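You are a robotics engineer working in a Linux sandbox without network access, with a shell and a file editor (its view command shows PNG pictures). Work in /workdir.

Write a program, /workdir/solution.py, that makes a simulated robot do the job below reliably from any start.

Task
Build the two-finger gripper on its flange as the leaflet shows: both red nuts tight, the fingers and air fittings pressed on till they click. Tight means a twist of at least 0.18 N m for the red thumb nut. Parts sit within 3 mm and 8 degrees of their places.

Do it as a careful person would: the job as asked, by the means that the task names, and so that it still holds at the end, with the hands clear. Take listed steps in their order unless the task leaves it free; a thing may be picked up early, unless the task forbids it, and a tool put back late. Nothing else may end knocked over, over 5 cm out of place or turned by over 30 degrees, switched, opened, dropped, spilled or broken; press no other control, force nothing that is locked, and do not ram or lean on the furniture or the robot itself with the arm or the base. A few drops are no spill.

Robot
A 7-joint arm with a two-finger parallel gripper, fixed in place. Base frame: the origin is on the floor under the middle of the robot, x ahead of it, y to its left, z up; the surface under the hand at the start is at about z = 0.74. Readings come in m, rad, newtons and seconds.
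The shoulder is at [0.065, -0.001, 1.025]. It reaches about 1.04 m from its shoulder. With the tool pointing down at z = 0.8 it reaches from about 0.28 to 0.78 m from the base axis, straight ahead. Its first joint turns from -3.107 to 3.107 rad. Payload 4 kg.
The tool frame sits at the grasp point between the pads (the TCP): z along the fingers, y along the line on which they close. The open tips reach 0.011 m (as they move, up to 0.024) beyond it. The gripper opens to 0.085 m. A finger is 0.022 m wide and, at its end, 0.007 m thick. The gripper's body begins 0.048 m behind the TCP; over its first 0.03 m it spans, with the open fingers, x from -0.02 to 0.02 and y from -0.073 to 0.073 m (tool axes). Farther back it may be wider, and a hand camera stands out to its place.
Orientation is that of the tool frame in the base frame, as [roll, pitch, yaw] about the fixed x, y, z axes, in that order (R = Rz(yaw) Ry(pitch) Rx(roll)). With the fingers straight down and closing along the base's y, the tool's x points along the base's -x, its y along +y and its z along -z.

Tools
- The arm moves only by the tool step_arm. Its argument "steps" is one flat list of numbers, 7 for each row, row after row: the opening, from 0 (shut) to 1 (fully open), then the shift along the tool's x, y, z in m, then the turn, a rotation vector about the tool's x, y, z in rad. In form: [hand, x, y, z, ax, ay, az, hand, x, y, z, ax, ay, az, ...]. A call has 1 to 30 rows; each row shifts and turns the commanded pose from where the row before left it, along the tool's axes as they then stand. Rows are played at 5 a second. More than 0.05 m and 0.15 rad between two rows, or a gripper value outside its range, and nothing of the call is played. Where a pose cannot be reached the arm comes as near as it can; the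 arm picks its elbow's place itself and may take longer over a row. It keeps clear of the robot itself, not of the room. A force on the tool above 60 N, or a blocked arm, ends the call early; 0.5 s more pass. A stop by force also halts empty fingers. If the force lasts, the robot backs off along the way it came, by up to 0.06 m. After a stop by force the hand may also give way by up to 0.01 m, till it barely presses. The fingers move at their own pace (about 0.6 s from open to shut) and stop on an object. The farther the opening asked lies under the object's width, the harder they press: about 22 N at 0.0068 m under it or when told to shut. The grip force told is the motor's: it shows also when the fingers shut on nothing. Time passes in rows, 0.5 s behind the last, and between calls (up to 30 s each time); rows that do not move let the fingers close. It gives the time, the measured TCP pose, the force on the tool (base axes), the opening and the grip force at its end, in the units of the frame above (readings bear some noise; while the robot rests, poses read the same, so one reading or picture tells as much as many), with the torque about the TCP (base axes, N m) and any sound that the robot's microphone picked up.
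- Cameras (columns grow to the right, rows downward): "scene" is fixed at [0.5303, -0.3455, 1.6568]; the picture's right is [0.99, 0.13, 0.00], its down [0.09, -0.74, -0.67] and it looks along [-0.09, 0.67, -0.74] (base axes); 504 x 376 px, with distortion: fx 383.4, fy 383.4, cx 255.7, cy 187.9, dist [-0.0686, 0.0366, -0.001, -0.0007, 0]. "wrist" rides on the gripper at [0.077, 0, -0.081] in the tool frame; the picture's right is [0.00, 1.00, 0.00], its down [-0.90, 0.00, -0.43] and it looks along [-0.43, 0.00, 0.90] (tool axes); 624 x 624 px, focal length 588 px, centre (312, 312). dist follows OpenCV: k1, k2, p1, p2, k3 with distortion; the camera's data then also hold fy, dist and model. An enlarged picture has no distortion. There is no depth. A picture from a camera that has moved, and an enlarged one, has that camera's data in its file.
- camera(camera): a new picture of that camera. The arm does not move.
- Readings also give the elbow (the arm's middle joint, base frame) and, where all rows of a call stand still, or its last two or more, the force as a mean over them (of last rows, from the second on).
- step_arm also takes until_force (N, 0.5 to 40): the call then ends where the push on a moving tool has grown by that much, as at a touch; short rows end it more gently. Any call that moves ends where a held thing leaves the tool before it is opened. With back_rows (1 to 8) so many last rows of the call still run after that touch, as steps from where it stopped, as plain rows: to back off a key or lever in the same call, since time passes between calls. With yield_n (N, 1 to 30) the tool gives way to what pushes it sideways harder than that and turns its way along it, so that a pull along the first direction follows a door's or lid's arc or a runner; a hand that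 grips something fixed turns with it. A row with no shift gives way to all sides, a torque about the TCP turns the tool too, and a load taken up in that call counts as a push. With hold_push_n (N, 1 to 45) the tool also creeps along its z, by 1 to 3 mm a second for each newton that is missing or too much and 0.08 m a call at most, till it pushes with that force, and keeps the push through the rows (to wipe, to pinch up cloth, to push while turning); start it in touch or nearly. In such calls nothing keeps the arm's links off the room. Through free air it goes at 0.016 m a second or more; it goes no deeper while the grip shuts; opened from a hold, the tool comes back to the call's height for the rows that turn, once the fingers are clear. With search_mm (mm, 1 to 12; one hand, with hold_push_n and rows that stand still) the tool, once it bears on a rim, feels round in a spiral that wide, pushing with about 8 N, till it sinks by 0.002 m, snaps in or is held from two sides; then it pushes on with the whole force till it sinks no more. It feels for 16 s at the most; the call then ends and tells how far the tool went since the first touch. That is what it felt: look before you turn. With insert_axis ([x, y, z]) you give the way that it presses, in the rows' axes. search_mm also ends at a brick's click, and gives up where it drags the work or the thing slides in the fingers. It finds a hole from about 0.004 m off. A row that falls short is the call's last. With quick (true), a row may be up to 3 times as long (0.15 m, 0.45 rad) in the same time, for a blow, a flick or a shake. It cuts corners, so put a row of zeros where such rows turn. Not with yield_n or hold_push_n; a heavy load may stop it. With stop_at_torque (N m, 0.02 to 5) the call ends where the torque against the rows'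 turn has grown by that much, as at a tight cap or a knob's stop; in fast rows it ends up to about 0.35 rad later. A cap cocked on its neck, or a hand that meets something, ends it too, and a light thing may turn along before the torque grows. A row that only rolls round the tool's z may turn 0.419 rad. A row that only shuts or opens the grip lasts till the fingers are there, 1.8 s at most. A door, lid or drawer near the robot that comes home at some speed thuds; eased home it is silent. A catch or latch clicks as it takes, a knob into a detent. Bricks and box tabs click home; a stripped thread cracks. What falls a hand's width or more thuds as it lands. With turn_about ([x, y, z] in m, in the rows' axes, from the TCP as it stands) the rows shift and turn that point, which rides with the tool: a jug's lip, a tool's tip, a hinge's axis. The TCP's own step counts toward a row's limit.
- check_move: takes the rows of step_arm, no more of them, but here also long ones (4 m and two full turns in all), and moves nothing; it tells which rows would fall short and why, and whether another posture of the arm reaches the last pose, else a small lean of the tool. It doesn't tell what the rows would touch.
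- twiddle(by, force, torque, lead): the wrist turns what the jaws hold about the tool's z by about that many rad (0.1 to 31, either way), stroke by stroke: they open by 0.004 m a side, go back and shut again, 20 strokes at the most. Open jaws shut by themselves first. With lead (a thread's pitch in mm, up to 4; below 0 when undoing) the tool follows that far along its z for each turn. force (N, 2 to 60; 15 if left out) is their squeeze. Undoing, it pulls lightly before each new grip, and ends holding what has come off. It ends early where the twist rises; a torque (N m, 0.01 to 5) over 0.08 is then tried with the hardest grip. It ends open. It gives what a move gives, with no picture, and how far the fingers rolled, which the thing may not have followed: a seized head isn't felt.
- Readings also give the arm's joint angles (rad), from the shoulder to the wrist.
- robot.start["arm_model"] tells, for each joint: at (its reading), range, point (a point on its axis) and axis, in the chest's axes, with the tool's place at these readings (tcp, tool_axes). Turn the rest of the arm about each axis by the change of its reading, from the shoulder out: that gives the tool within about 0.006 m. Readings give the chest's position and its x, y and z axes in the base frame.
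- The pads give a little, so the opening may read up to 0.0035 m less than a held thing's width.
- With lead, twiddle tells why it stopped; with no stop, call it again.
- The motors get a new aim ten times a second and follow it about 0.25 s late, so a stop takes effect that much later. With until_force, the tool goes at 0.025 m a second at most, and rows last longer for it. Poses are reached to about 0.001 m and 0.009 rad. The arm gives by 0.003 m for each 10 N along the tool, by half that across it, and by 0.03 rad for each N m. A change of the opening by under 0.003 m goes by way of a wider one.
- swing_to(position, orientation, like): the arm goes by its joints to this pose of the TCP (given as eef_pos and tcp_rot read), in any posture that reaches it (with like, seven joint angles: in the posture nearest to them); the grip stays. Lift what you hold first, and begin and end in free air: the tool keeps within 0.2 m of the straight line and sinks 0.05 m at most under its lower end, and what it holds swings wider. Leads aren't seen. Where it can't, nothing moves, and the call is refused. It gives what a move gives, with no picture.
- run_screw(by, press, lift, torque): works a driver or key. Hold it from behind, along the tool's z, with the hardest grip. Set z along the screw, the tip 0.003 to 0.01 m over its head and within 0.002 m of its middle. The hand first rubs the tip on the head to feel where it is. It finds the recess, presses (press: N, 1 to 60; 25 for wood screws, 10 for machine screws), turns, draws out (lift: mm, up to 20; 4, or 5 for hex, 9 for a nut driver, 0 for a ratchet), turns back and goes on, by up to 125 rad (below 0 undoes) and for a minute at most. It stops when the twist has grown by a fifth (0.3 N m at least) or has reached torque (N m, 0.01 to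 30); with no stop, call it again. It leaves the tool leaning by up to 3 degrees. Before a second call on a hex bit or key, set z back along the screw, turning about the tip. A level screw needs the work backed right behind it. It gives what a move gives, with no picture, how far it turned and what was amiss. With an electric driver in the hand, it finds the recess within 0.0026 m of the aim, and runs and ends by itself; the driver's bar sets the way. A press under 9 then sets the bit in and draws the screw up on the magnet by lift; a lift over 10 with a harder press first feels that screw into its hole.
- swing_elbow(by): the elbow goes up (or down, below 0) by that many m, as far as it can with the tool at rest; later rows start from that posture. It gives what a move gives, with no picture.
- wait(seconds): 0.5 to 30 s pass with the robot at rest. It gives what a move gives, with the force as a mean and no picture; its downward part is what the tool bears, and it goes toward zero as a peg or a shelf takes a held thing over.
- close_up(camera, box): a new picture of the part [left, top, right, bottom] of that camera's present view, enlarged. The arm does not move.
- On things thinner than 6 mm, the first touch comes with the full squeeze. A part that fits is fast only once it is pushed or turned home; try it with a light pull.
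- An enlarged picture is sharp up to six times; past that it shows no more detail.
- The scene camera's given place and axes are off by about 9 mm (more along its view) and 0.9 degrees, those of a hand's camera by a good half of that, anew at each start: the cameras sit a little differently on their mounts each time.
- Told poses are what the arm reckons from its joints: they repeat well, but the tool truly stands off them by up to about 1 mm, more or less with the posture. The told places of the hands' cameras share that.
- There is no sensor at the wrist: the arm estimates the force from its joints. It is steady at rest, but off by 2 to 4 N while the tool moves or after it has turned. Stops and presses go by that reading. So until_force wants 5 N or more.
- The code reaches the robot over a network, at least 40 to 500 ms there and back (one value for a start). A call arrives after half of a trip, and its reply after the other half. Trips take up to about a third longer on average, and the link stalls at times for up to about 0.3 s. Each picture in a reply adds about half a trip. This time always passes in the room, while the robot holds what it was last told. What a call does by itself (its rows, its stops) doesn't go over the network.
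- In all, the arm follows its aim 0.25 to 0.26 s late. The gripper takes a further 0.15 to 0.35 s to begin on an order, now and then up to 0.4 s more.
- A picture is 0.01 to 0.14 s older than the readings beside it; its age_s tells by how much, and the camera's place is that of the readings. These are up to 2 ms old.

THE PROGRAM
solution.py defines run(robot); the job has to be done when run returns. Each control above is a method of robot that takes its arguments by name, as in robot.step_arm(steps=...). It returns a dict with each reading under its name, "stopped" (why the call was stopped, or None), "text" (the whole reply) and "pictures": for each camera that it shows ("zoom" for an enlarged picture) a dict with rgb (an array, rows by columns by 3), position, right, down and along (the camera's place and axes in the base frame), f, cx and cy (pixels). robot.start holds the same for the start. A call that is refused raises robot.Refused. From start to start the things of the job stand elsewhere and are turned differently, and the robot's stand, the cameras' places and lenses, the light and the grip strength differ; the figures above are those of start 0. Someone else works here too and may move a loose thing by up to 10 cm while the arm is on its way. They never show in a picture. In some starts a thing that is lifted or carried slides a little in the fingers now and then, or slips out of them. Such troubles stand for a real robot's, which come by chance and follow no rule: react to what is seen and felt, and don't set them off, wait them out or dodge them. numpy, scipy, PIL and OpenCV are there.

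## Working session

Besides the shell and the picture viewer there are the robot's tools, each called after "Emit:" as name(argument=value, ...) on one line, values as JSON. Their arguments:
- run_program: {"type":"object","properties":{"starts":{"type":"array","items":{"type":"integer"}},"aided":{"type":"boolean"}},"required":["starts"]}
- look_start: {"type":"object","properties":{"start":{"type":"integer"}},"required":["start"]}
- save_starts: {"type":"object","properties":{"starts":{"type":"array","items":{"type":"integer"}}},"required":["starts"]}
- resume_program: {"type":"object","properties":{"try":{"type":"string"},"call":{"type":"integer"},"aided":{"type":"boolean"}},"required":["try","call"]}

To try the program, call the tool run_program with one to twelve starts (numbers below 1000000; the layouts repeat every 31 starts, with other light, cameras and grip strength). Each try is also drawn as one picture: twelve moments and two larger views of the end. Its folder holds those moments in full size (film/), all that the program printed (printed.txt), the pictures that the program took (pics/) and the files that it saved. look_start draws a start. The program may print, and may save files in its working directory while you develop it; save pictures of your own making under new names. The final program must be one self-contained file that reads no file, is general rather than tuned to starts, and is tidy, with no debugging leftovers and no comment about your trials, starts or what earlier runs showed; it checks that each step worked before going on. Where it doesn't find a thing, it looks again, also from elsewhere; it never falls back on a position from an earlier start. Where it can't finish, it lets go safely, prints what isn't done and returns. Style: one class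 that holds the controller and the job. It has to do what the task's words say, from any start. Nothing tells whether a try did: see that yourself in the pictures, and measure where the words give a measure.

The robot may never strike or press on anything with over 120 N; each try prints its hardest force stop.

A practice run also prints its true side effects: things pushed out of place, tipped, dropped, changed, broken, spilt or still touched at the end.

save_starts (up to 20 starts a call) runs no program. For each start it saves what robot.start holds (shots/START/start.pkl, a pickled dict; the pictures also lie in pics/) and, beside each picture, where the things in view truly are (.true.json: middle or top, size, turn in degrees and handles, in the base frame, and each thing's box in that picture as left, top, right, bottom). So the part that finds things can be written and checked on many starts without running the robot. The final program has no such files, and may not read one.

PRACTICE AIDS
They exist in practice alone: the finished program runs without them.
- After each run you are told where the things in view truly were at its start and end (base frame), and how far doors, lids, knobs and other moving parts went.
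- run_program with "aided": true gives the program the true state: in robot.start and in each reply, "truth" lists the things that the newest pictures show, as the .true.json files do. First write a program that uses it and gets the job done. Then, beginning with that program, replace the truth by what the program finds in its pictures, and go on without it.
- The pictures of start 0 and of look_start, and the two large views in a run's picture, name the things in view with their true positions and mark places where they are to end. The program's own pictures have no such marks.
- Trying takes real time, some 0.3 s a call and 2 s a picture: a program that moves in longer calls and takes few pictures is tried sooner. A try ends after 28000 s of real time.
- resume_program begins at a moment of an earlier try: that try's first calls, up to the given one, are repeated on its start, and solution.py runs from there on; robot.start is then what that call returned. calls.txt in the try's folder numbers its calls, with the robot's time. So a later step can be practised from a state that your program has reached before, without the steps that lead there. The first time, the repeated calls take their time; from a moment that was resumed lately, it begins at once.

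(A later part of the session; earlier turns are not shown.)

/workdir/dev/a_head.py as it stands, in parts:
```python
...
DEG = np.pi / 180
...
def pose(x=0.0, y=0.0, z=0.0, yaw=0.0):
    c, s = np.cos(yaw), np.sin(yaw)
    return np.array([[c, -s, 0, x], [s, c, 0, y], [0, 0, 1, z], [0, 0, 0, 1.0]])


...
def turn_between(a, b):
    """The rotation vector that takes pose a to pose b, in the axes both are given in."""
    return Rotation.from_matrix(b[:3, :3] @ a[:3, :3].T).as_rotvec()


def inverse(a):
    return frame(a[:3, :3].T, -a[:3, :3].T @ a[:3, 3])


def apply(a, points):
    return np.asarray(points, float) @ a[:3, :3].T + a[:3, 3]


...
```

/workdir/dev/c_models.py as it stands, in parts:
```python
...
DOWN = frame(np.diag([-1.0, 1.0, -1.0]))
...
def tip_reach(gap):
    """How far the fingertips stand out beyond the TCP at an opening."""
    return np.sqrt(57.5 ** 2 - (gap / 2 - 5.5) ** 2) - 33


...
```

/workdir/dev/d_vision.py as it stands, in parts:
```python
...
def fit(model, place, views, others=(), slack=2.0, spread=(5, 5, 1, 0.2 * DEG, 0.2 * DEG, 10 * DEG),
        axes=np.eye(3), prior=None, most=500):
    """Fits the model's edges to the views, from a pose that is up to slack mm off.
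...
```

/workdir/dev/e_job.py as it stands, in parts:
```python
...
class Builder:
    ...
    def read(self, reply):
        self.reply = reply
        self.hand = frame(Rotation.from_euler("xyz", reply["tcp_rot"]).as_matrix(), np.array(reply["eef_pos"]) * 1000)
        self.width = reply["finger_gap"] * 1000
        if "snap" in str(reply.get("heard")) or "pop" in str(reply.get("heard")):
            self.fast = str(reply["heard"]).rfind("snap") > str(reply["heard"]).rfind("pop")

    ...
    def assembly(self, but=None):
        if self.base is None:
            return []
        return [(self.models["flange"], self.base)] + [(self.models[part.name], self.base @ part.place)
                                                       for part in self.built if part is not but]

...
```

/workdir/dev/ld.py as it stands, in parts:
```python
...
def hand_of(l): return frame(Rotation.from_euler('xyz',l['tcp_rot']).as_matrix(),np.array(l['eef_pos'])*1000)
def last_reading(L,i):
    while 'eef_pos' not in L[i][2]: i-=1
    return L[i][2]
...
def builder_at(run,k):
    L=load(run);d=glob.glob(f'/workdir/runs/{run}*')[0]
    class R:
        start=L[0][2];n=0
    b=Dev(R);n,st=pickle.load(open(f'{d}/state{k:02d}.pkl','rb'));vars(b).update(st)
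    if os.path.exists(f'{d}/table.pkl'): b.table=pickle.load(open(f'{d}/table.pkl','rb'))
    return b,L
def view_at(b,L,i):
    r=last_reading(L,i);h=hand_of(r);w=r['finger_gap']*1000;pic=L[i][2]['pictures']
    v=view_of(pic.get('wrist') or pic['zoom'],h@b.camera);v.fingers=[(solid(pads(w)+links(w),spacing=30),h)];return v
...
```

```bash
cd /workdir; grep -h "held rack\|slid rack\|INSERT rack\|PLAN rack" runs/02[23]*/dev.txt | cut -c1-190 | head -120
```

```text
#84 PLAN rack t 153.8 at [361. 442. 740.] up 1.00 cost 0.2/8.1 gap 18 pt [20, 0, 18] lean 0/0 roll 41/101 
#96 held rack: score 0.90 n 794 d [ 0.12 -0.28 -0.06] [-0.1 -0.5 -0.2]
#99 INSERT rack aside [0. 0.] height -0.34 clicked False shift [ 0.02 -0.35] off [-0.1   0.52] F [-0.6, -0.7, 3.3]
#105 PLAN rack t 189.5 at [573. 197. 740.] up 1.00 cost 0.4/9.2 gap 18 pt [20, 0, 18] lean 0/0 roll 82/-83 
#117 held rack: score 0.95 n 846 d [-0.04 -0.03 -0.13] [0.7 0.3 0.2]
#120 INSERT rack aside [0. 0.] height -0.41 clicked False shift [-0.02  0.35] off [-0.13  0.11] F [-0.4, -1.1, 1.2]
#83 PLAN rack t 145.2 at [426. 472. 740.] up 1.00 cost 0.1/7.3 gap 18 pt [20, 0, 18] lean 0/0 roll -19/-79 
#95 held rack: score 0.83 n 668 d [ 0.13  0.04 -0.05] [-1.6 -0.2  0.3]
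#98 INSERT rack aside [0. 0.] height -0.51 clicked False shift [ 0.01 -0.35] off [ 0.52 -0.12] F [-0.7, -0.8, 4.5]
#104 PLAN rack t 179.2 at [559. 501. 740.] up 1.00 cost 3.2/3.2 gap 18 pt [20, 0, 18] lean 15/15 roll -48/6 PARK
#116 held rack: score 0.89 n 563 d [-0.05  0.12 -0.06] [ 0.1 -0.3 -0. ]
#120 PLAN rack t 208.2 at [383. 517. 740.] up 1.00 cost 0.0/8.7 gap 18 pt [20, 0, 18] lean 0/0 roll 6/97 
#132 held rack: score 0.84 n 676 d [0.1  0.08 0.01] [-0.2 -0.3 -0.1]
#135 INSERT rack aside [0. 0.] height -0.20 clicked False shift [-0.56  0.35] off [0.37 0.  ] F [0.3, -0.4, 1.5]
#83 PLAN rack t 137.0 at [585. 400. 740.] up 1.00 cost 0.1/7.3 gap 18 pt [20, 0, 18] lean 0/0 roll 23/88 
#95 held rack: score 0.92 n 798 d [-0.34 -0.1  -0.02] [ 0.4 -0.3 -0. ]
#98 INSERT rack aside [0. 0.] height -0.23 clicked False shift [-0.04 -0.35] off [-0.53  0.48] F [-1.9, -0.9, 3.6]
#104 PLAN rack t 169.5 at [498. -86. 740.] up 1.00 cost 0.2/8.3 gap 18 pt [20, 0, 18] lean 0/0 roll 39/-97 
#116 held rack: score 0.93 n 802 d [-0.15 -0.04 -0.08] [ 0.3 -0.2  0.2]
#119 INSERT rack aside [0. 0.] height -0.23 clicked False shift [0.   0.35] off [0.24 0.38] F [-0.4, 0.9, 1.1]
#86 PLAN rack t 135.7 at [179. 645. 740.] up 1.00 cost 0.2/8.1 gap 18 pt [20, 0, 18] lean 0/0 roll -38/-87 
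#127 PLAN rack t 190.0 at [185. 676. 740.] up 1.00 cost 0.1/8.0 gap 18 pt [20, 0, 18] lean 0/0 roll -15/-87 
#132 PLAN rack t 203.2 at [190. 681. 740.] up 1.00 cost 0.1/8.0 gap 18 pt [20, 0, 18] lean 0/0 roll -13/-87 
#135 PLAN rack t 205.2 at [185. 683. 740.] up 1.00 cost 0.1/8.0 gap 18 pt [20, 0, 18] lean 0/0 roll -26/-87 
#174 PLAN rack t 255.1 at [183. 675. 740.] up 1.00 cost 0.1/8.1 gap 18 pt [20, 0, 18] lean 0/0 roll -21/-87 
#179 PLAN rack t 271.0 at [185. 684. 740.] up 1.00 cost 0.1/8.1 gap 18 pt [20, 0, 18] lean 0/0 roll -28/-87 
#182 PLAN rack t 273.0 at [186. 671. 740.] up 1.00 cost 0.1/8.1 gap 18 pt [20, 0, 18] lean 0/0 roll -26/-87 
#216 PLAN rack t 314.7 at [191. 670. 740.] up 1.00 cost 0.1/8.1 gap 18 pt [20, 0, 18] lean 0/0 roll -25/93 
#221 PLAN rack t 331.7 at [199. 680. 740.] up 1.00 cost 0.1/8.1 gap 18 pt [20, 0, 18] lean 0/0 roll -24/93 
#259 PLAN rack t 379.9 at [183. 676. 740.] up 1.00 cost 0.1/8.0 gap 18 pt [20, 0, 18] lean 0/0 roll -18/-87 
#264 PLAN rack t 396.0 at [185. 684. 740.] up 1.00 cost 0.1/8.0 gap 18 pt [20, 0, 18] lean 0/0 roll -26/-87 
#303 PLAN rack t 446.5 at [192. 670. 740.] up 1.00 cost 0.1/8.1 gap 18 pt [20, 0, 18] lean 0/0 roll -26/93 
#308 PLAN rack t 463.1 at [199. 680. 740.] up 1.00 cost 0.1/8.1 gap 18 pt [20, 0, 18] lean 0/0 roll -25/93 
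#126 PLAN rack t 237.7 at [334. 558. 740.] up 1.00 cost 0.3/8.3 gap 18 pt (20, 0, 18) lean 0/0 roll -71/93 
#170 PLAN rack t 312.6 at [320. 559. 740.] up 1.00 cost 0.1/8.2 gap 18 pt (20, 0, 18) lean 0/0 roll -14/93 
#182 held rack: score 0.83 n 790 d [-0.15 -0.07  0.13] [ 0.7  0.9 -0.2]
#185 INSERT rack aside [0. 0.] height 0.37 clicked False shift [ 0.31 -0.35] off [0.17 0.57] F [-0.4, -2.5, 1.3]
#190 PLAN rack t 360.0 at [322. 231. 740.] up 1.00 cost 0.5/8.5 gap 18 pt (20, 0, 18) lean 0/0 roll -91/87 
#202 held rack: score 0.81 n 560 d [-0.49 -0.34  0.1 ] [-0.2  0.   0.7]
#205 INSERT rack aside [0. 0.] height 11.90 clicked False shift [-0.57  0.35] off [ 0.21 -0.22] F [1.8, -0.6, -0.6]
#209 held rack: score 0.80 n 604 d [-0.1   0.19  0.12] [ 0.3 -0.2 -1.1]
#212 INSERT rack aside [ 0.3 -0.4] height 11.34 clicked False shift [-0.39 -0.05] off [-0.28 -0.05] F [-0.6, 1.6, -1.0]
#216 held rack: score 0.81 n 580 d [-0.14 -0.33  0.1 ] [-0.6  0.   1.2]
#219 INSERT rack aside [-0.3 -0.6] height -0.29 clicked False shift [-0.8  -0.25] off [ 0.05 -0.19] F [-0.4, -1.0, 2.5]
#82 PLAN rack t 124.3 at [493. 398. 740.] up 1.00 cost 0.1/7.8 gap 18 pt (20, 0, 18) lean 0/0 roll 20/-82 
#94 held rack: score 0.82 n 600 d [-0.18 -0.38 -0.04] [-0.4 -0.3  1.1]
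#97 INSERT rack aside [0. 0.] height 9.50 clicked False shift [-0.04 -0.35] off [0.79 0.87] F [-0.1, -1.7, -0.1]
#101 held rack: score 0.79 n 616 d [-0.9  -0.17 -0.1 ] [-0.9 -2.5  0.2]
#104 INSERT rack aside [-0.1  0. ] height 10.44 clicked False shift [-0.13 -0.35] off [ 0.2  -0.05] F [0.5, -0.1, -0.6]
#108 held rack: score 0.82 n 610 d [ 0.11  0.05 -0.11] [-0.5 -0.   0.2]
#111 INSERT rack aside [-0.6  0. ] height 8.33 clicked False shift [-0.62 -0.35] off [0.46 0.28] F [1.2, -1.3, 0.3]
#115 held rack: score 0.80 n 642 d [-0.32 -0.01 -0.05] [-0.6 -1.2 -0. ]
#118 INSERT rack aside [-0.5 -0.5] height 9.19 clicked False shift [-0.54 -0.85] off [-0.17  0.52] F [-0.8, 0.4, 2.5]
#122 held rack: score 0.80 n 644 d [-0.01  0.02 -0.04] [ 0.1 -0.2 -0. ]
#125 INSERT rack aside [ 0.1 -0.8] height 9.50 clicked False shift [ 0.11 -1.15] off [0.03 0.23] F [-0.3, -1.3, -0.3]
#129 held rack: score 0.81 n 642 d [-0.16 -0.01 -0.06] [ 0.2 -0.4  0. ]
#132 INSERT rack aside [ 0.9 -0.3] height 9.67 clicked False shift [ 0.9  -0.65] off [-0.66  0.07] F [1.0, -2.9, -0.4]
#136 held rack: score 0.82 n 608 d [-0.28 -0.02 -0.08] [ 0.2 -0.8 -0. ]
#139 INSERT rack aside [-0.4  0.9] height 9.52 clicked False shift [-0.38  0.55] off [-0.05  0.32] F [0.3, -0.4, -1.6]
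#143 held rack: score 0.79 n 610 d [-0.01  0.02 -0.09] [ 0.3 -0.2  0. ]
#146 INSERT rack aside [ 1.  -0.3] height 7.68 clicked False shift [ 1.   -0.65] off [0.2  0.85] F [-1.0, -1.0, -0.1]
#150 held rack: score 0.79 n 642 d [ 0.03 -0.02 -0.06] [-0.3 -0.6 -0.1]
#153 INSERT rack aside [-0.7 -0.8] height 8.80 clicked False shift [-0.68 -1.15] off [-0.25  0.96] F [-1.1, 2.8, -0.7]
#157 held rack: score 0.79 n 638 d [-0.03 -0.   -0.06] [ 0.  -0.1  0.1]
#160 INSERT rack aside [ 0.9 -0.5] height 9.09 clicked False shift [ 0.9  -0.85] off [ 0.31 -0.39] F [0.7, -0.1, -1.5]
#164 held rack: score 0.78 n 610 d [ 0.06 -0.01 -0.04] [ 0.  0. -0.]
#167 INSERT rack aside [-0.6 -0.9] height 9.13 clicked False shift [-0.59 -1.25] off [0.13 0.44] F [1.8, 1.1, 0.2]
#171 held rack: score 0.74 n 608 d [-0.67 -0.01 -0.08] [ 0.2 -1.6 -0. ]
#174 INSERT rack aside [ 0.9 -0.2] height 7.59 clicked False shift [ 0.91 -0.55] off [0.51 1.13] F [0.3, -1.7, -2.0]
#180 held rack: score 0.77 n 618 d [ 0.64 -0.01 -0.03] [ 0.2  1.1 -0.1]
#214 PLAN rack t 292.2 at [253. 217. 740.] up 1.00 cost 0.2/7.9 gap 18 pt (20, 0, 18) lean 0/0 roll -32/98 
#226 held rack: score 0.91 n 794 d [-0.36 -0.1  -0.11] [ 0.2  0.2 -0.1]
#229 INSERT rack aside [0. 0.] height -0.51 clicked False shift [-0.06 -0.35] off [-0.25  0.06] F [-0.3, -1.3, 5.7]
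#234 PLAN rack t 334.0 at [376. 525. 740.] up 1.00 cost 0.1/8.2 gap 18 pt (20, 0, 18) lean 0/0 roll 6/93 
#315 PLAN rack none [344. 386. 764.]
#437 PLAN rack none [374. 278. 766.]
#512 PLAN rack none [452. 275. 740.]
#547 PLAN rack t 926.8 at [906. -26. 740.] up 1.00 cost 15.3/35.7 gap 70 pt (0, 0, 6.5) lean 60/60 roll 43/-90 PARK
#582 PLAN rack t 984.3 at [421. 617. 744.] up -0.00 cost 7.5/27.9 gap 70 pt (0, 0, 6.5) lean 30/60 roll 115/-91 PARK
#595 held rack: score 0.88 n 1578 d [-0.14 -0.   -0.11] [ 0.1 -0.2 -0.1]
#599 PLAN rack t 1030.1 at [300. 498. 740.] up 1.00 cost 0.0/8.2 gap 18 pt (20, 0, 18) lean 0/0 roll 1/-87 
#611 held rack: score 0.93 n 774 d [-0.13 -0.07 -0.06] [ 0.4 -0.   0.1]
#614 INSERT rack aside [0. 0.] height -0.25 clicked False shift [0.23 0.35] off [-0.15 -0.49] F [-1.0, -0.8, 2.9]
#126 PLAN rack t 247.5 at [272. 478. 740.] up 1.00 cost 0.3/8.0 gap 18 pt (20, 0, 18) lean 0/0 roll 45/-78 
#170 PLAN rack t 325.1 at [202. 559. 740.] up 1.00 cost 0.1/7.9 gap 18 pt (20, 0, 18) lean 0/0 roll 18/-78 
#175 PLAN rack t 345.7 at [202. 552. 740.] up 1.00 cost 0.1/8.0 gap 18 pt (20, 0, 18) lean 0/0 roll 19/-78 
#178 PLAN rack t 349.5 at [202. 559. 740.] up 1.00 cost 0.2/8.0 gap 18 pt (20, 0, 18) lean 0/0 roll 18/-78 
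#181 PLAN rack t 353.2 at [202. 553. 740.] up 1.00 cost 0.2/8.0 gap 18 pt (20, 0, 18) lean 0/0 roll 18/-78 
#184 PLAN rack t 357.1 at [455. 552. 740.] up 1.00 cost 0.7/8.5 gap 18 pt (20, 0, 18) lean 0/0 roll 142/102 
#196 held rack: score 0.96 n 832 d [-0.41 -0.2  -0.05] [ 0.8 -0.3 -0.4]
#199 INSERT rack aside [0. 0.] height -0.22 clicked False shift [-0.07 -0.35] off [-0.16  0.38] F [-1.1, -0.5, 7.0]
#204 PLAN rack t 396.4 at [202. 546. 740.] up 1.00 cost 1.3/21.4 gap 70 pt (0, 0, 6.5) lean 0/0 roll -71/6 PARK
#209 PLAN rack t 406.9 at [202. 559. 740.] up 1.00 cost 0.2/8.3 gap 18 pt (20, 0, 18) lean 0/0 roll 18/98 
#213 PLAN rack t 414.6 at [202. 552. 740.] up 1.00 cost 0.3/8.3 gap 18 pt (20, 0, 18) lean 0/0 roll 18/98 
#224 held rack: score 0.56 n 562 d [ 0.07 -0.1  -0.01] [-1.4  0.8 -0.4]
#224 slid rack: score 0.96 n 254 d [ 6.93  0.02 -0.42] [ 0.4  0.  -0.1]
#227 INSERT rack aside [0. 0.] height -0.11 clicked False shift [0.21 0.35] off [-0.34 -0.45] F [-0.1, -1.3, 4.6]
#128 PLAN rack t 203.1 at [273. 358. 740.] up 1.00 cost 0.3/8.4 gap 18 pt (20, 0, 18) lean 0/0 roll 57/92 
#173 PLAN rack t 271.1 at [155. 563. 740.] up 1.00 cost 0.4/8.5 gap 18 pt (20, 0, 18) lean 0/0 roll 65/-88 
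#185 held rack: score 0.87 n 580 d [-0.54  0.04  0.03] [0.1 0.1 0. ]
#188 INSERT rack aside [0. 0.] height 0.11 clicked False shift [-0.04 -0.35] off [-0.25  0.55] F [1.1, -0.6, 1.8]
#193 PLAN rack t 315.9 at [280. 356. 744.] up 0.00 cost 2.2/2.6 gap 21.2 pt (-10, 0, 5.6) lean 0/0 roll 35/-93 PARK
#205 held rack: score 0.96 n 642 d [-0.11  0.   -0.01] [ 0.5 -0.1  0.2]
#209 PLAN rack t 347.7 at [273. 550. 744.] up 0.00 cost 14.8/35.2 gap 70 pt (0, 0, 6.5) lean 60/30 roll -4/-98 PARK
#224 held rack: score 0.95 n 1514 d [0.64 0.   0.3 ] [-0.4 -1.  -0.1]
#228 PLAN rack t 389.5 at [244. 656. 740.] up 1.00 cost 0.0/7.9 gap 18 pt (20, 0, 18) lean 0/0 roll -9/87 
#250 held rack: score 0.88 n 596 d [-0.27 -0.04  0.05] [-0.2  0.   0.1]
#288 PLAN rack t 480.2 at [265. 538. 740.] up 1.00 cost 0.1/15.9 gap 18 pt (20, 0, 18) lean 0/0 roll -4/87 
#305 held rack: score 0.89 n 612 d [-0.33 -0.04 -0.  ] [-0.1  0.1  0.1]
#344 PLAN rack t 576.2 at [264. 538. 740.] up 1.00 cost 0.1/23.9 gap 18 pt (20, 0, 18) lean 0/0 roll -4/87 
#396 PLAN rack t 663.9 at [271. 523. 740.] up 1.00 cost 0.7/8.5 gap 18 pt (20, 0, 18) lean 0/0 roll 148/-93 
#435 PLAN rack t 731.8 at [270. 522. 740.] up 1.00 cost 8.8/16.6 gap 18 pt (20, 0, 18) lean 0/0 roll 147/-93 
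#475 PLAN rack t 800.2 at [271. 523. 740.] up 1.00 cost 16.7/24.6 gap 18 pt (20, 0, 18) lean 0/0 roll 148/-93 
```

```bash
cd /workdir; grep -H " held \| slid " runs/022*/dev.txt | grep -v rack | sed 's/runs.022_//; s/dev.txt//' | tr -s ' ' | cut -c1-150 | head -90
```

```text
start0/:#56 held housing: score 0.94 n 411 d [-0.09 0.01 -0.34] [ 0.1 -0.2 0. ]
start0/:#76 held pinion: score 0.85 n 986 d [-0.37 0.03 -0.07] [ 0.1 -0.5 -0.1]
start0/:#138 held dowel: score 0.78 n 566 d [-0.12 -0.07 -0.1 ] [0.6 0.3 0. ]
start0/:#159 held dowel: score 0.87 n 464 d [-0.3 0.04 -0.01] [-0.5 -0.1 0. ]
start0/:#177 held cover: score 0.98 n 606 d [-0.51 0.05 -0.16] [-0.3 0.3 -0.1]
start0/:#196 held nut: score 0.80 n 482 d [-0.1 0.01 -0.21] [ 1. 0. -0.]
start0/:#220 held nut: score 0.76 n 492 d [-0.28 -0.01 -0.16] [ 0.2 -0.2 -0. ]
start0/:#250 held finger: score 0.77 n 1232 d [-0.14 -0.01 -0.08] [-0.2 0.3 0.3]
start0/:#275 held finger: score 0.78 n 1232 d [-0.62 -0.09 -0.08] [0.6 0.6 0.2]
start0/:#296 held tip: score 0.90 n 302 d [-0.39 -0.11 -0.27] [-0.7 0.3 0.1]
start0/:#317 held tip: score 0.88 n 296 d [-0.03 -0.04 -0.21] [ 0.1 0.2 -0.3]
start0/:#338 held fitting: score 0.89 n 610 d [-0.24 0.01 -0.01] [ 0. -0.2 -0.2]
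start0/:#358 held fitting: score 0.88 n 702 d [-0.14 0.02 -0.04] [ 0. -0.3 -0.1]
start0/:#378 held sensor: score 0.69 n 698 d [-0.18 0.03 -0.04] [-0.4 -0. -0. ]
start15/:#55 held housing: score 0.94 n 416 d [ 0.06 -0. -0.22] [-0.3 0.1 -0. ]
start15/:#75 held pinion: score 0.84 n 1018 d [-0.13 0.01 -0. ] [ 0.4 -0.2 0. ]
start15/:#154 held dowel: score 0.82 n 556 d [-0.05 -0.1 -0.1 ] [ 0.9 0.1 -0. ]
start15/:#174 held dowel: score 0.78 n 564 d [ 0.12 0.06 -0.02] [0. 0.2 0. ]
start15/:#231 held cover: score 0.96 n 589 d [0.41 0.08 0.14] [-0.1 -0.1 0.3]
start15/:#250 held nut: score 0.83 n 464 d [-0.33 0.05 -0.06] [-0.1 -0.1 0. ]
start15/:#274 held nut: score 0.81 n 440 d [-0.28 0.07 -0.22] [-0.7 -0.1 0. ]
start15/:#302 held finger: score 0.90 n 1174 d [-0.27 0.02 -0.01] [ 0. -0. 0.2]
start15/:#473 held finger: score 0.88 n 1118 d [ 0.04 0.03 -0.05] [ 0.1 -0.2 0. ]
start15/:#494 held tip: score 0.98 n 304 d [-0.24 0.15 -0.3 ] [1. 0. 0.3]
start15/:#515 held tip: score 0.93 n 310 d [-0.3 0.13 -0.24] [1.2 0.7 0.6]
start15/:#536 held fitting: score 0.92 n 560 d [-0.27 0.02 -0.02] [-0.3 -0.7 -0.1]
start15/:#556 held fitting: score 0.93 n 604 d [-0.39 0.02 0.07] [ 0.3 -0.4 0.3]
start15/:#577 held sensor: score 0.81 n 728 d [ 0.53 0.06 -0.02] [-0.4 0.5 0. ]
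start4/:#55 held housing: score 0.91 n 400 d [ 0.31 -0.01 -0.28] [-0.1 0.1 -0.1]
start4/:#75 held pinion: score 0.81 n 974 d [-0.32 0.01 0.05] [ 0. -0.1 0.1]
start4/:#138 held dowel: score 0.72 n 604 d [ 0.15 0. -0.1 ] [ 0.1 0. -0. ]
start4/:#158 held dowel: score 0.79 n 488 d [-0.35 0.04 0.01] [-0.5 0.1 -0. ]
start4/:#176 held cover: score 0.98 n 548 d [ 0.19 -0.01 -0.16] [ 0.2 -0.3 -0.1]
start4/:#195 held nut: score 0.80 n 472 d [-0.24 0.04 -0.11] [ 0. -0.3 0. ]
start4/:#219 held nut: score 0.80 n 476 d [-0.16 0.03 -0.15] [-0.1 0.2 0. ]
start4/:#247 held finger: score 0.79 n 1148 d [ 0.05 -0.01 0.01] [0.2 0.3 0.1]
start4/:#273 held finger: score 0.77 n 910 d [-0.25 -0.05 -0.03] [ 0.3 -0.2 0.3]
start4/:#294 held tip: score 0.88 n 306 d [-0.29 -0.03 -0.24] [-0.5 0.4 -0.5]
start4/:#315 held tip: score 0.86 n 306 d [-0.09 -0.03 -0.27] [-0.7 0.2 -0.6]
start4/:#315 slid tip: score 0.96 n 256 d [ 0.05 0.12 -0.44] [1.2 0.2 0.6]
start4/:#336 held fitting: score 0.85 n 458 d [-0.09 0.03 0.03] [ 0.6 -0.5 -0.3]
start4/:#356 held fitting: score 0.88 n 556 d [-0.06 -0. 0.11] [ 0. -0.2 0.3]
start4/:#372 held fitting: score 0.92 n 718 d [-0.27 -0. -0.06] [0.2 0. 0.1]
start4/:#392 held sensor: score 0.73 n 730 d [-0.2 -0.04 -0.06] [0.1 0.2 0. ]
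start6/:#58 held housing: score 0.94 n 399 d [ 0.13 0.03 -0.09] [-0.1 0.1 -0. ]
start6/:#78 held pinion: score 0.81 n 992 d [ 0.07 0.01 -0.08] [ 0.2 -0.4 -0. ]
start6/:#95 t 149.6 heard None stop stopped in row 5: the held thing left the tool; the commanded pose is now the measured one gap 0.0 at [195. 658. 8
```

```bash
cd /workdir/dev; cat > t14.py <<'E'
exec(open('/workdir/dev/ld.py').read())
import re
for run in ['022_start0','022_start15','022_start4','023_start1','023_start2','023_start5','023_start7']:
    b,L=builder_at(run,2);m=b.models['rack']
    for l in open(f'/workdir/runs/{run}/dev.txt'):
        if 'held rack' not in l: continue
        i=int(l.split()[0][1:]);r=last_reading(L,i)
        if r['finger_gap']>0.0095: continue
        h=hand_of(r);V=[view_at(b,L,j) for j in ((i-1,i) if L[i][0]=='close_up' else (i,))]
        out=[]
        for yaw in 0,np.pi:
            place=h@inverse(pose(20,0,18,yaw)@pose(z=tip_reach(8)-5)@DOWN);ax=h[:3,:3]
            a=fit(m,place,V,b.assembly(),spread=(1.5,0.3,0.1,0.5*DEG,2*DEG,DEG),axes=ax)
            c=fit(m,place,V,b.assembly(),spread=(1.5,0.003,0.1,3e-5,2*DEG,3e-5),axes=ax)
            e=fit(m,c.place,V,b.assembly(),slack=0.2,spread=(1.5,0.3,0.1,0.5*DEG,2*DEG,DEG),axes=ax)
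            out.append((c.score,yaw,place,a,c,e))
        _,yaw,place,*R=max(out,key=lambda o:o[0])
        print(run,i,int(yaw/DEG),' | '.join(f'{x.score:.2f} '+str(np.round(np.r_[(apply(x.place,m.middle)-apply(place,m.middle))@ax,turn_between(place,x.place)@ax/DEG],1)) for x in R),flush=True)
E
python t14.py | tr -s ' ' | sed 's/\[ /[/g'
```

```text
022_start0 96 0 0.91 [-0.1 -0.3 -0.1 -0.1 -0.5 -0.2] | 0.87 [-0.2 -0. -0.1 0. -0.2 -0. ] | 0.92 [-0.1 -0.2 -0.1 0.3 -0.3 -0.3]
022_start0 117 0 0.95 [-0.2 -0.1 -0. 0.5 0.2 0.1] | 0.94 [-0.2 0. -0. 0. 0.2 -0. ] | 0.95 [-0.2 -0. -0. 0.6 0.2 0.2]
022_start15 95 180 0.83 [-0.9 0.1 -0. -1.6 -0.1 0.2] | 0.75 [-0.9 -0. -0. -0. -0.2 -0. ] | 0.86 [-0.9 0.1 -0.1 -1.3 -0.1 -0.2]
022_start15 116 180 0.65 [0.1 0.1 -0.1 0.2 -3.7 0.1] | 0.63 [0.1 0. -0. 0. -3.7 0. ] | 0.67 [0.6 0.1 -0.1 0.1 -2.5 0.1]
022_start15 132 180 0.85 [-0.5 0.1 -0.1 -0.2 -0.4 -0.1] | 0.84 [-0.5 0. -0.1 -0. -0.4 0. ] | 0.85 [-0.5 0.1 -0.2 -0.2 -0.4 -0.1]
022_start4 95 0 0.91 [-0.6 -0.1 0.1 0.2 -0.2 -0. ] | 0.92 [-0.6 -0. 0. 0. -0.1 -0. ] | 0.94 [-0.6 -0.1 0.1 0.3 -0.3 -0.1]
022_start4 116 0 0.91 [-0.5 -0. 0.1 0.2 0.3 0.1] | 0.93 [-0.5 -0. 0.1 0. 0.3 0. ] | 0.92 [-0.6 -0. 0.2 0.2 0.2 0.1]
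023_start1 182 0 0.80 [-0.6 -0. 0.1 0.6 1.5 -0.3] | 0.78 [-0.5 -0. -0. 0. 1.8 -0. ] | 0.80 [-0.7 -0. 0.1 0.6 1.6 -0.2]
023_start1 202 180 0.81 [-0.5 -0.3 0.1 -0.2 -0. 0.7] | 0.86 [-0.5 -0. 0.1 -0. -0.1 -0. ] | 0.81 [-0.6 -0. 0.3 -0.5 -0. 0. ]
023_start1 209 180 0.79 [-0.6 -0.1 0.1 0. -0.3 -0.4] | 0.82 [-0.5 -0. 0.1 -0. -0.1 -0. ] | 0.80 [-0.6 0. 0.2 -0.7 -0.1 -0. ]
023_start1 216 180 0.82 [-0.6 -0.3 0.1 -0.5 -0.1 0.8] | 0.84 [-0.6 -0. 0.2 -0. -0.1 -0. ] | 0.84 [-0.7 -0. 0.3 -0.8 -0.1 0.1]
023_start2 94 180 0.82 [0. -0.4 0. -0.4 -0.2 1.1] | 0.83 [0. -0. 0.1 -0. -0.3 -0. ] | 0.86 [-0. 0. 0.1 -0.2 -0.3 -0.1]
023_start2 101 180 0.79 [-0.8 -0.5 -0.1 -0.9 -2.7 1. ] | 0.69 [-0.8 0. -0. -0. -2.7 -0. ] | 0.84 [-0.7 0. -0.2 -1.7 -2.7 -0.2]
023_start2 108 180 0.82 [-0.8 -0.5 -0.1 -1.1 -2.8 1.2] | 0.71 [-0.8 0. -0.1 -0. -2.9 -0. ] | 0.86 [-0.7 0. -0.2 -1.7 -2.8 -0.1]
023_start2 115 180 0.79 [-1.2 -0.1 -0. -1. -4.1 -0.5] | 0.66 [-1.2 0. 0. -0. -4.1 -0. ] | 0.77 [-1.3 0. -0. -1.8 -4.2 -0. ]
023_start2 122 180 0.78 [-1.3 -0.5 -0.1 -1.3 -4.2 0.9] | 0.66 [-1.3 0. 0. -0. -4.2 -0. ] | 0.79 [-1.3 0. -0. -1.8 -4.3 0. ]
023_start2 129 180 0.80 [-1.3 -0.5 -0.1 -1.4 -4.2 1.1] | 0.67 [-1.3 0. 0. -0. -4.3 -0. ] | 0.82 [-1.3 -0. -0. -1.8 -4.3 0. ]
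023_start2 136 180 0.81 [-1.3 -0.5 -0.1 -1.3 -4.3 1.2] | 0.68 [-1.3 0. 0. -0. -4.3 -0. ] | 0.83 [-1.3 -0. -0. -1.7 -4.3 0.1]
023_start2 143 180 0.78 [-1.4 -0.5 -0. -1.3 -4.4 1.3] | 0.68 [-1.3 0. -0. -0. -4.5 0. ] | 0.80 [-1.3 -0. -0.1 -1.3 -4.5 -0. ]
023_start2 150 180 0.73 [-1.8 0.1 -0. 1. -6.2 0.3] | 0.66 [-1.8 0. -0. -0. -6.2 0. ] | 0.78 [-1.9 -0.1 -0.1 -1.6 -6.3 0.2]
023_start2 157 180 0.78 [-1.9 -0.6 -0.1 -1.3 -6.1 1.1] | 0.66 [-1.9 0. -0. 0. -6.3 0. ] | 0.78 [-1.9 -0.1 -0.1 -1.5 -6.2 0.1]
023_start2 164 180 0.77 [-1.9 -0.6 -0.1 -1.2 -6.2 1.1] | 0.66 [-1.9 0. -0. -0. -6.2 0. ] | 0.79 [-1.9 -0.1 -0.1 -1.5 -6.2 0.1]
023_start2 171 180 0.74 [-1.8 0.1 -0. 0.8 -6.2 0.4] | 0.65 [-1.9 0. -0. -0. -6.2 0. ] | 0.77 [-1.9 -0.1 -0.1 -1.3 -6.2 0.1]
023_start2 180 180 0.74 [-2. -0.6 -0. -1. -5.7 1.1] | 0.64 [-2. 0. -0. 0. -5.7 0. ] | 0.79 [-2. -0.1 -0.1 -1.2 -6.8 0.1]
023_start2 226 0 0.91 [-0.2 -0.1 -0.1 0.2 0.1 -0.1] | 0.88 [-0.3 -0. -0.1 0. 0.3 -0. ] | 0.91 [-0.2 -0.1 -0.2 0.2 0.2 -0.1]
023_start2 611 0 0.93 [-0.9 -0.1 -0.3 0.5 -0.5 0. ] | 0.85 [-0.9 -0. -0.3 0. -0.4 -0. ] | 0.93 [-0.8 -0.1 -0.5 0.4 -0.2 0.1]
023_start5 196 0 0.85 [0.2 -0.4 0.1 -0.1 0.5 -0.2] | 0.83 [0.1 -0. 0.2 0. 0.2 -0. ] | 0.96 [0.1 -0.2 0.3 0.8 0.1 -0.4]
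023_start5 224 180 0.49 [1.1 0. -0. -0.5 -3.9 -0.5] | 0.53 [1.1 0. -0. 0. -3.9 0. ] | 0.56 [1.2 0. -0.1 0.5 -3.9 -0. ]
023_start7 185 180 0.86 [-0.9 0.1 0.1 0.1 0.2 0. ] | 0.84 [-0.9 0. 0.1 0. 0.2 0. ] | 0.87 [-1. 0. 0.2 0.1 0.2 0. ]
023_start7 250 180 0.88 [-1. -0. 0. -0.2 0. 0.1] | 0.85 [-1. -0. 0. -0. 0. -0.] | 0.88 [-1. -0. 0.1 -0.2 0. 0.1]
023_start7 305 180 0.89 [0.3 -0. 0.1 -0.1 0.2 0.1] | 0.85 [0.3 -0. 0.1 -0. 0.2 0. ] | 0.87 [0.2 -0. 0.1 -0.1 0.2 0.1]
```

```bash
cd /workdir; grep -H "left the tool" runs/0{16,17,18,19,20,21,22,23}*/dev.txt runs/0{16,17,18,19,20,21}*/printed.txt 2>/dev/null | tr -s ' ' | cut -c1-220; echo; for r in runs/02[23]*; do echo == $r; grep -v "^miss" $r/printed.txt | cut -c1-130 | grep -v "forced drop" | head -14; done
```

```text
runs/018_start0/dev.txt:#112 t 209.0 heard None stop stopped in row 4: the held thing left the tool; the commanded pose is now the measured one gap 0.0 at [385. 316. 831.] F [0.1, -1.8, 0.3]
runs/022_start6/dev.txt:#95 t 149.6 heard None stop stopped in row 5: the held thing left the tool; the commanded pose is now the measured one gap 0.0 at [195. 658. 852.] F [0.5, 1.3, 0.0]
runs/023_start1/dev.txt:#1437 t 2812.5 heard None stop stopped in row 1: the held thing left the tool; the commanded pose is now the measured one gap 0.0 at [367. 505. 770.] F [1.8, -0.6, 1.4]
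runs/023_start7/dev.txt:#359 t 616.9 heard thud stop stopped in row 18: the held thing left the tool; the commanded pose is now the measured one gap 0.0 at [277. 552. 840.] F [1.0, -1.6, -0.9]
runs/018_start0/printed.txt:pinion: stopped in row 4: the held thing left the tool; the commanded pose is now the measured one

== runs/022_start0
END t 1170.7 calls 389 built 16
== runs/022_start15
finger: it was not found
finger: it was not found
finger: it was not found
finger: it was not found
END t 1349.2 calls 588 built 16
== runs/022_start4
END t 1003.3 calls 403 built 16
== runs/022_start6
rack: stopped in row 5: the held thing left the tool; the commanded pose is now the measured one
rack: the fingers did not close on it
rack: it is not where it was seen
rack: the fingers did not close on it
rack: the fingers did not close on it
rack: it is not where it was seen
Stopped: the rack could not be fitted. Not fitted: rack, rack, dowel, dowel, cover, nut, nut, finger, finger, tip, tip, fitting, f
END t 469.8 calls 313 built 2
== runs/023_start1
Step 6, dowel: no way was found to take it
Step 6, dowel: no way was found to take it
Step 6, dowel: no way was found to take it
Step 6, dowel: no way was found to take it
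Step 6, dowel: no way was found to take it
Step 6, dowel: stopped in row 1: the held thing left the tool; the commanded pose is now the measured one
Step 6, dowel: the fingers did not close on it
Step 6, dowel: the fingers did not close on it
Step 6, dowel: the fingers did not close on it
Step 6, dowel: it is not where it was seen
Stopped: the dowel could not be fitted. Parts not fitted: dowel, cover, nut, nut, finger, finger, tip, tip, fitting, fitting, sens
END t 3158.8 calls 1615 built 5
== runs/023_start2
Step 4, rack: it is not where it was seen
Step 4, rack: it was not found
Step 4, rack: it cannot be made out
Step 4, rack: it is not where it was seen
Step 4, rack: it is not where it was seen
Step 9, nut: it has slid too far in the fingers
Step 9, nut: it slipped out of the fingers
Step 9, nut: it slipped out of the fingers
Step 9, nut: it slipped out of the fingers
Step 9, nut: it is not where it was seen
Step 9, nut: it slipped out of the fingers
Step 9, nut: it slipped out of the fingers
Step 9, nut: it slipped out of the fingers
Step 9, nut: it slipped out of the fingers
== runs/023_start5
Step 6, dowel: it is not where it was seen
Step 6, dowel: it is not where it was seen
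Step 6, dowel: it was not found
Step 6, dowel: it is not where it was seen
Step 6, dowel: it was not found
Step 6, dowel: it is not where it was seen
Step 6, dowel: it was not found
Step 6, dowel: it is not where it was seen
Step 6, dowel: it was not found
Step 6, dowel: it is not where it was seen
Stopped: the dowel could not be fitted. Parts not fitted: dowel, cover, nut, nut, finger, finger, tip, tip, fitting, fitting, sens
END t 1483.6 calls 785 built 5
== runs/023_start7
Step 4, rack: the arm fell short of a pose
Step 4, rack: the arm fell short of a pose
Step 4, rack: the arm fell short of a pose
Step 4, rack: the arm fell short of a pose
Step 4, rack: the arm fell short of a pose
Step 4, rack: the arm fell short of a pose
Step 4, rack: stopped in row 18: the held thing left the tool; the commanded pose is now the measured one
Step 4, rack: the arm fell short of a pose
Step 4, rack: the arm fell short of a pose
Step 4, rack: the arm fell short of a pose
Stopped: the rack could not be fitted. Parts not fitted: rack, dowel, dowel, cover, nut, nut, finger, finger, tip, tip, fitting, f
END t 825.9 calls 482 built 3
```

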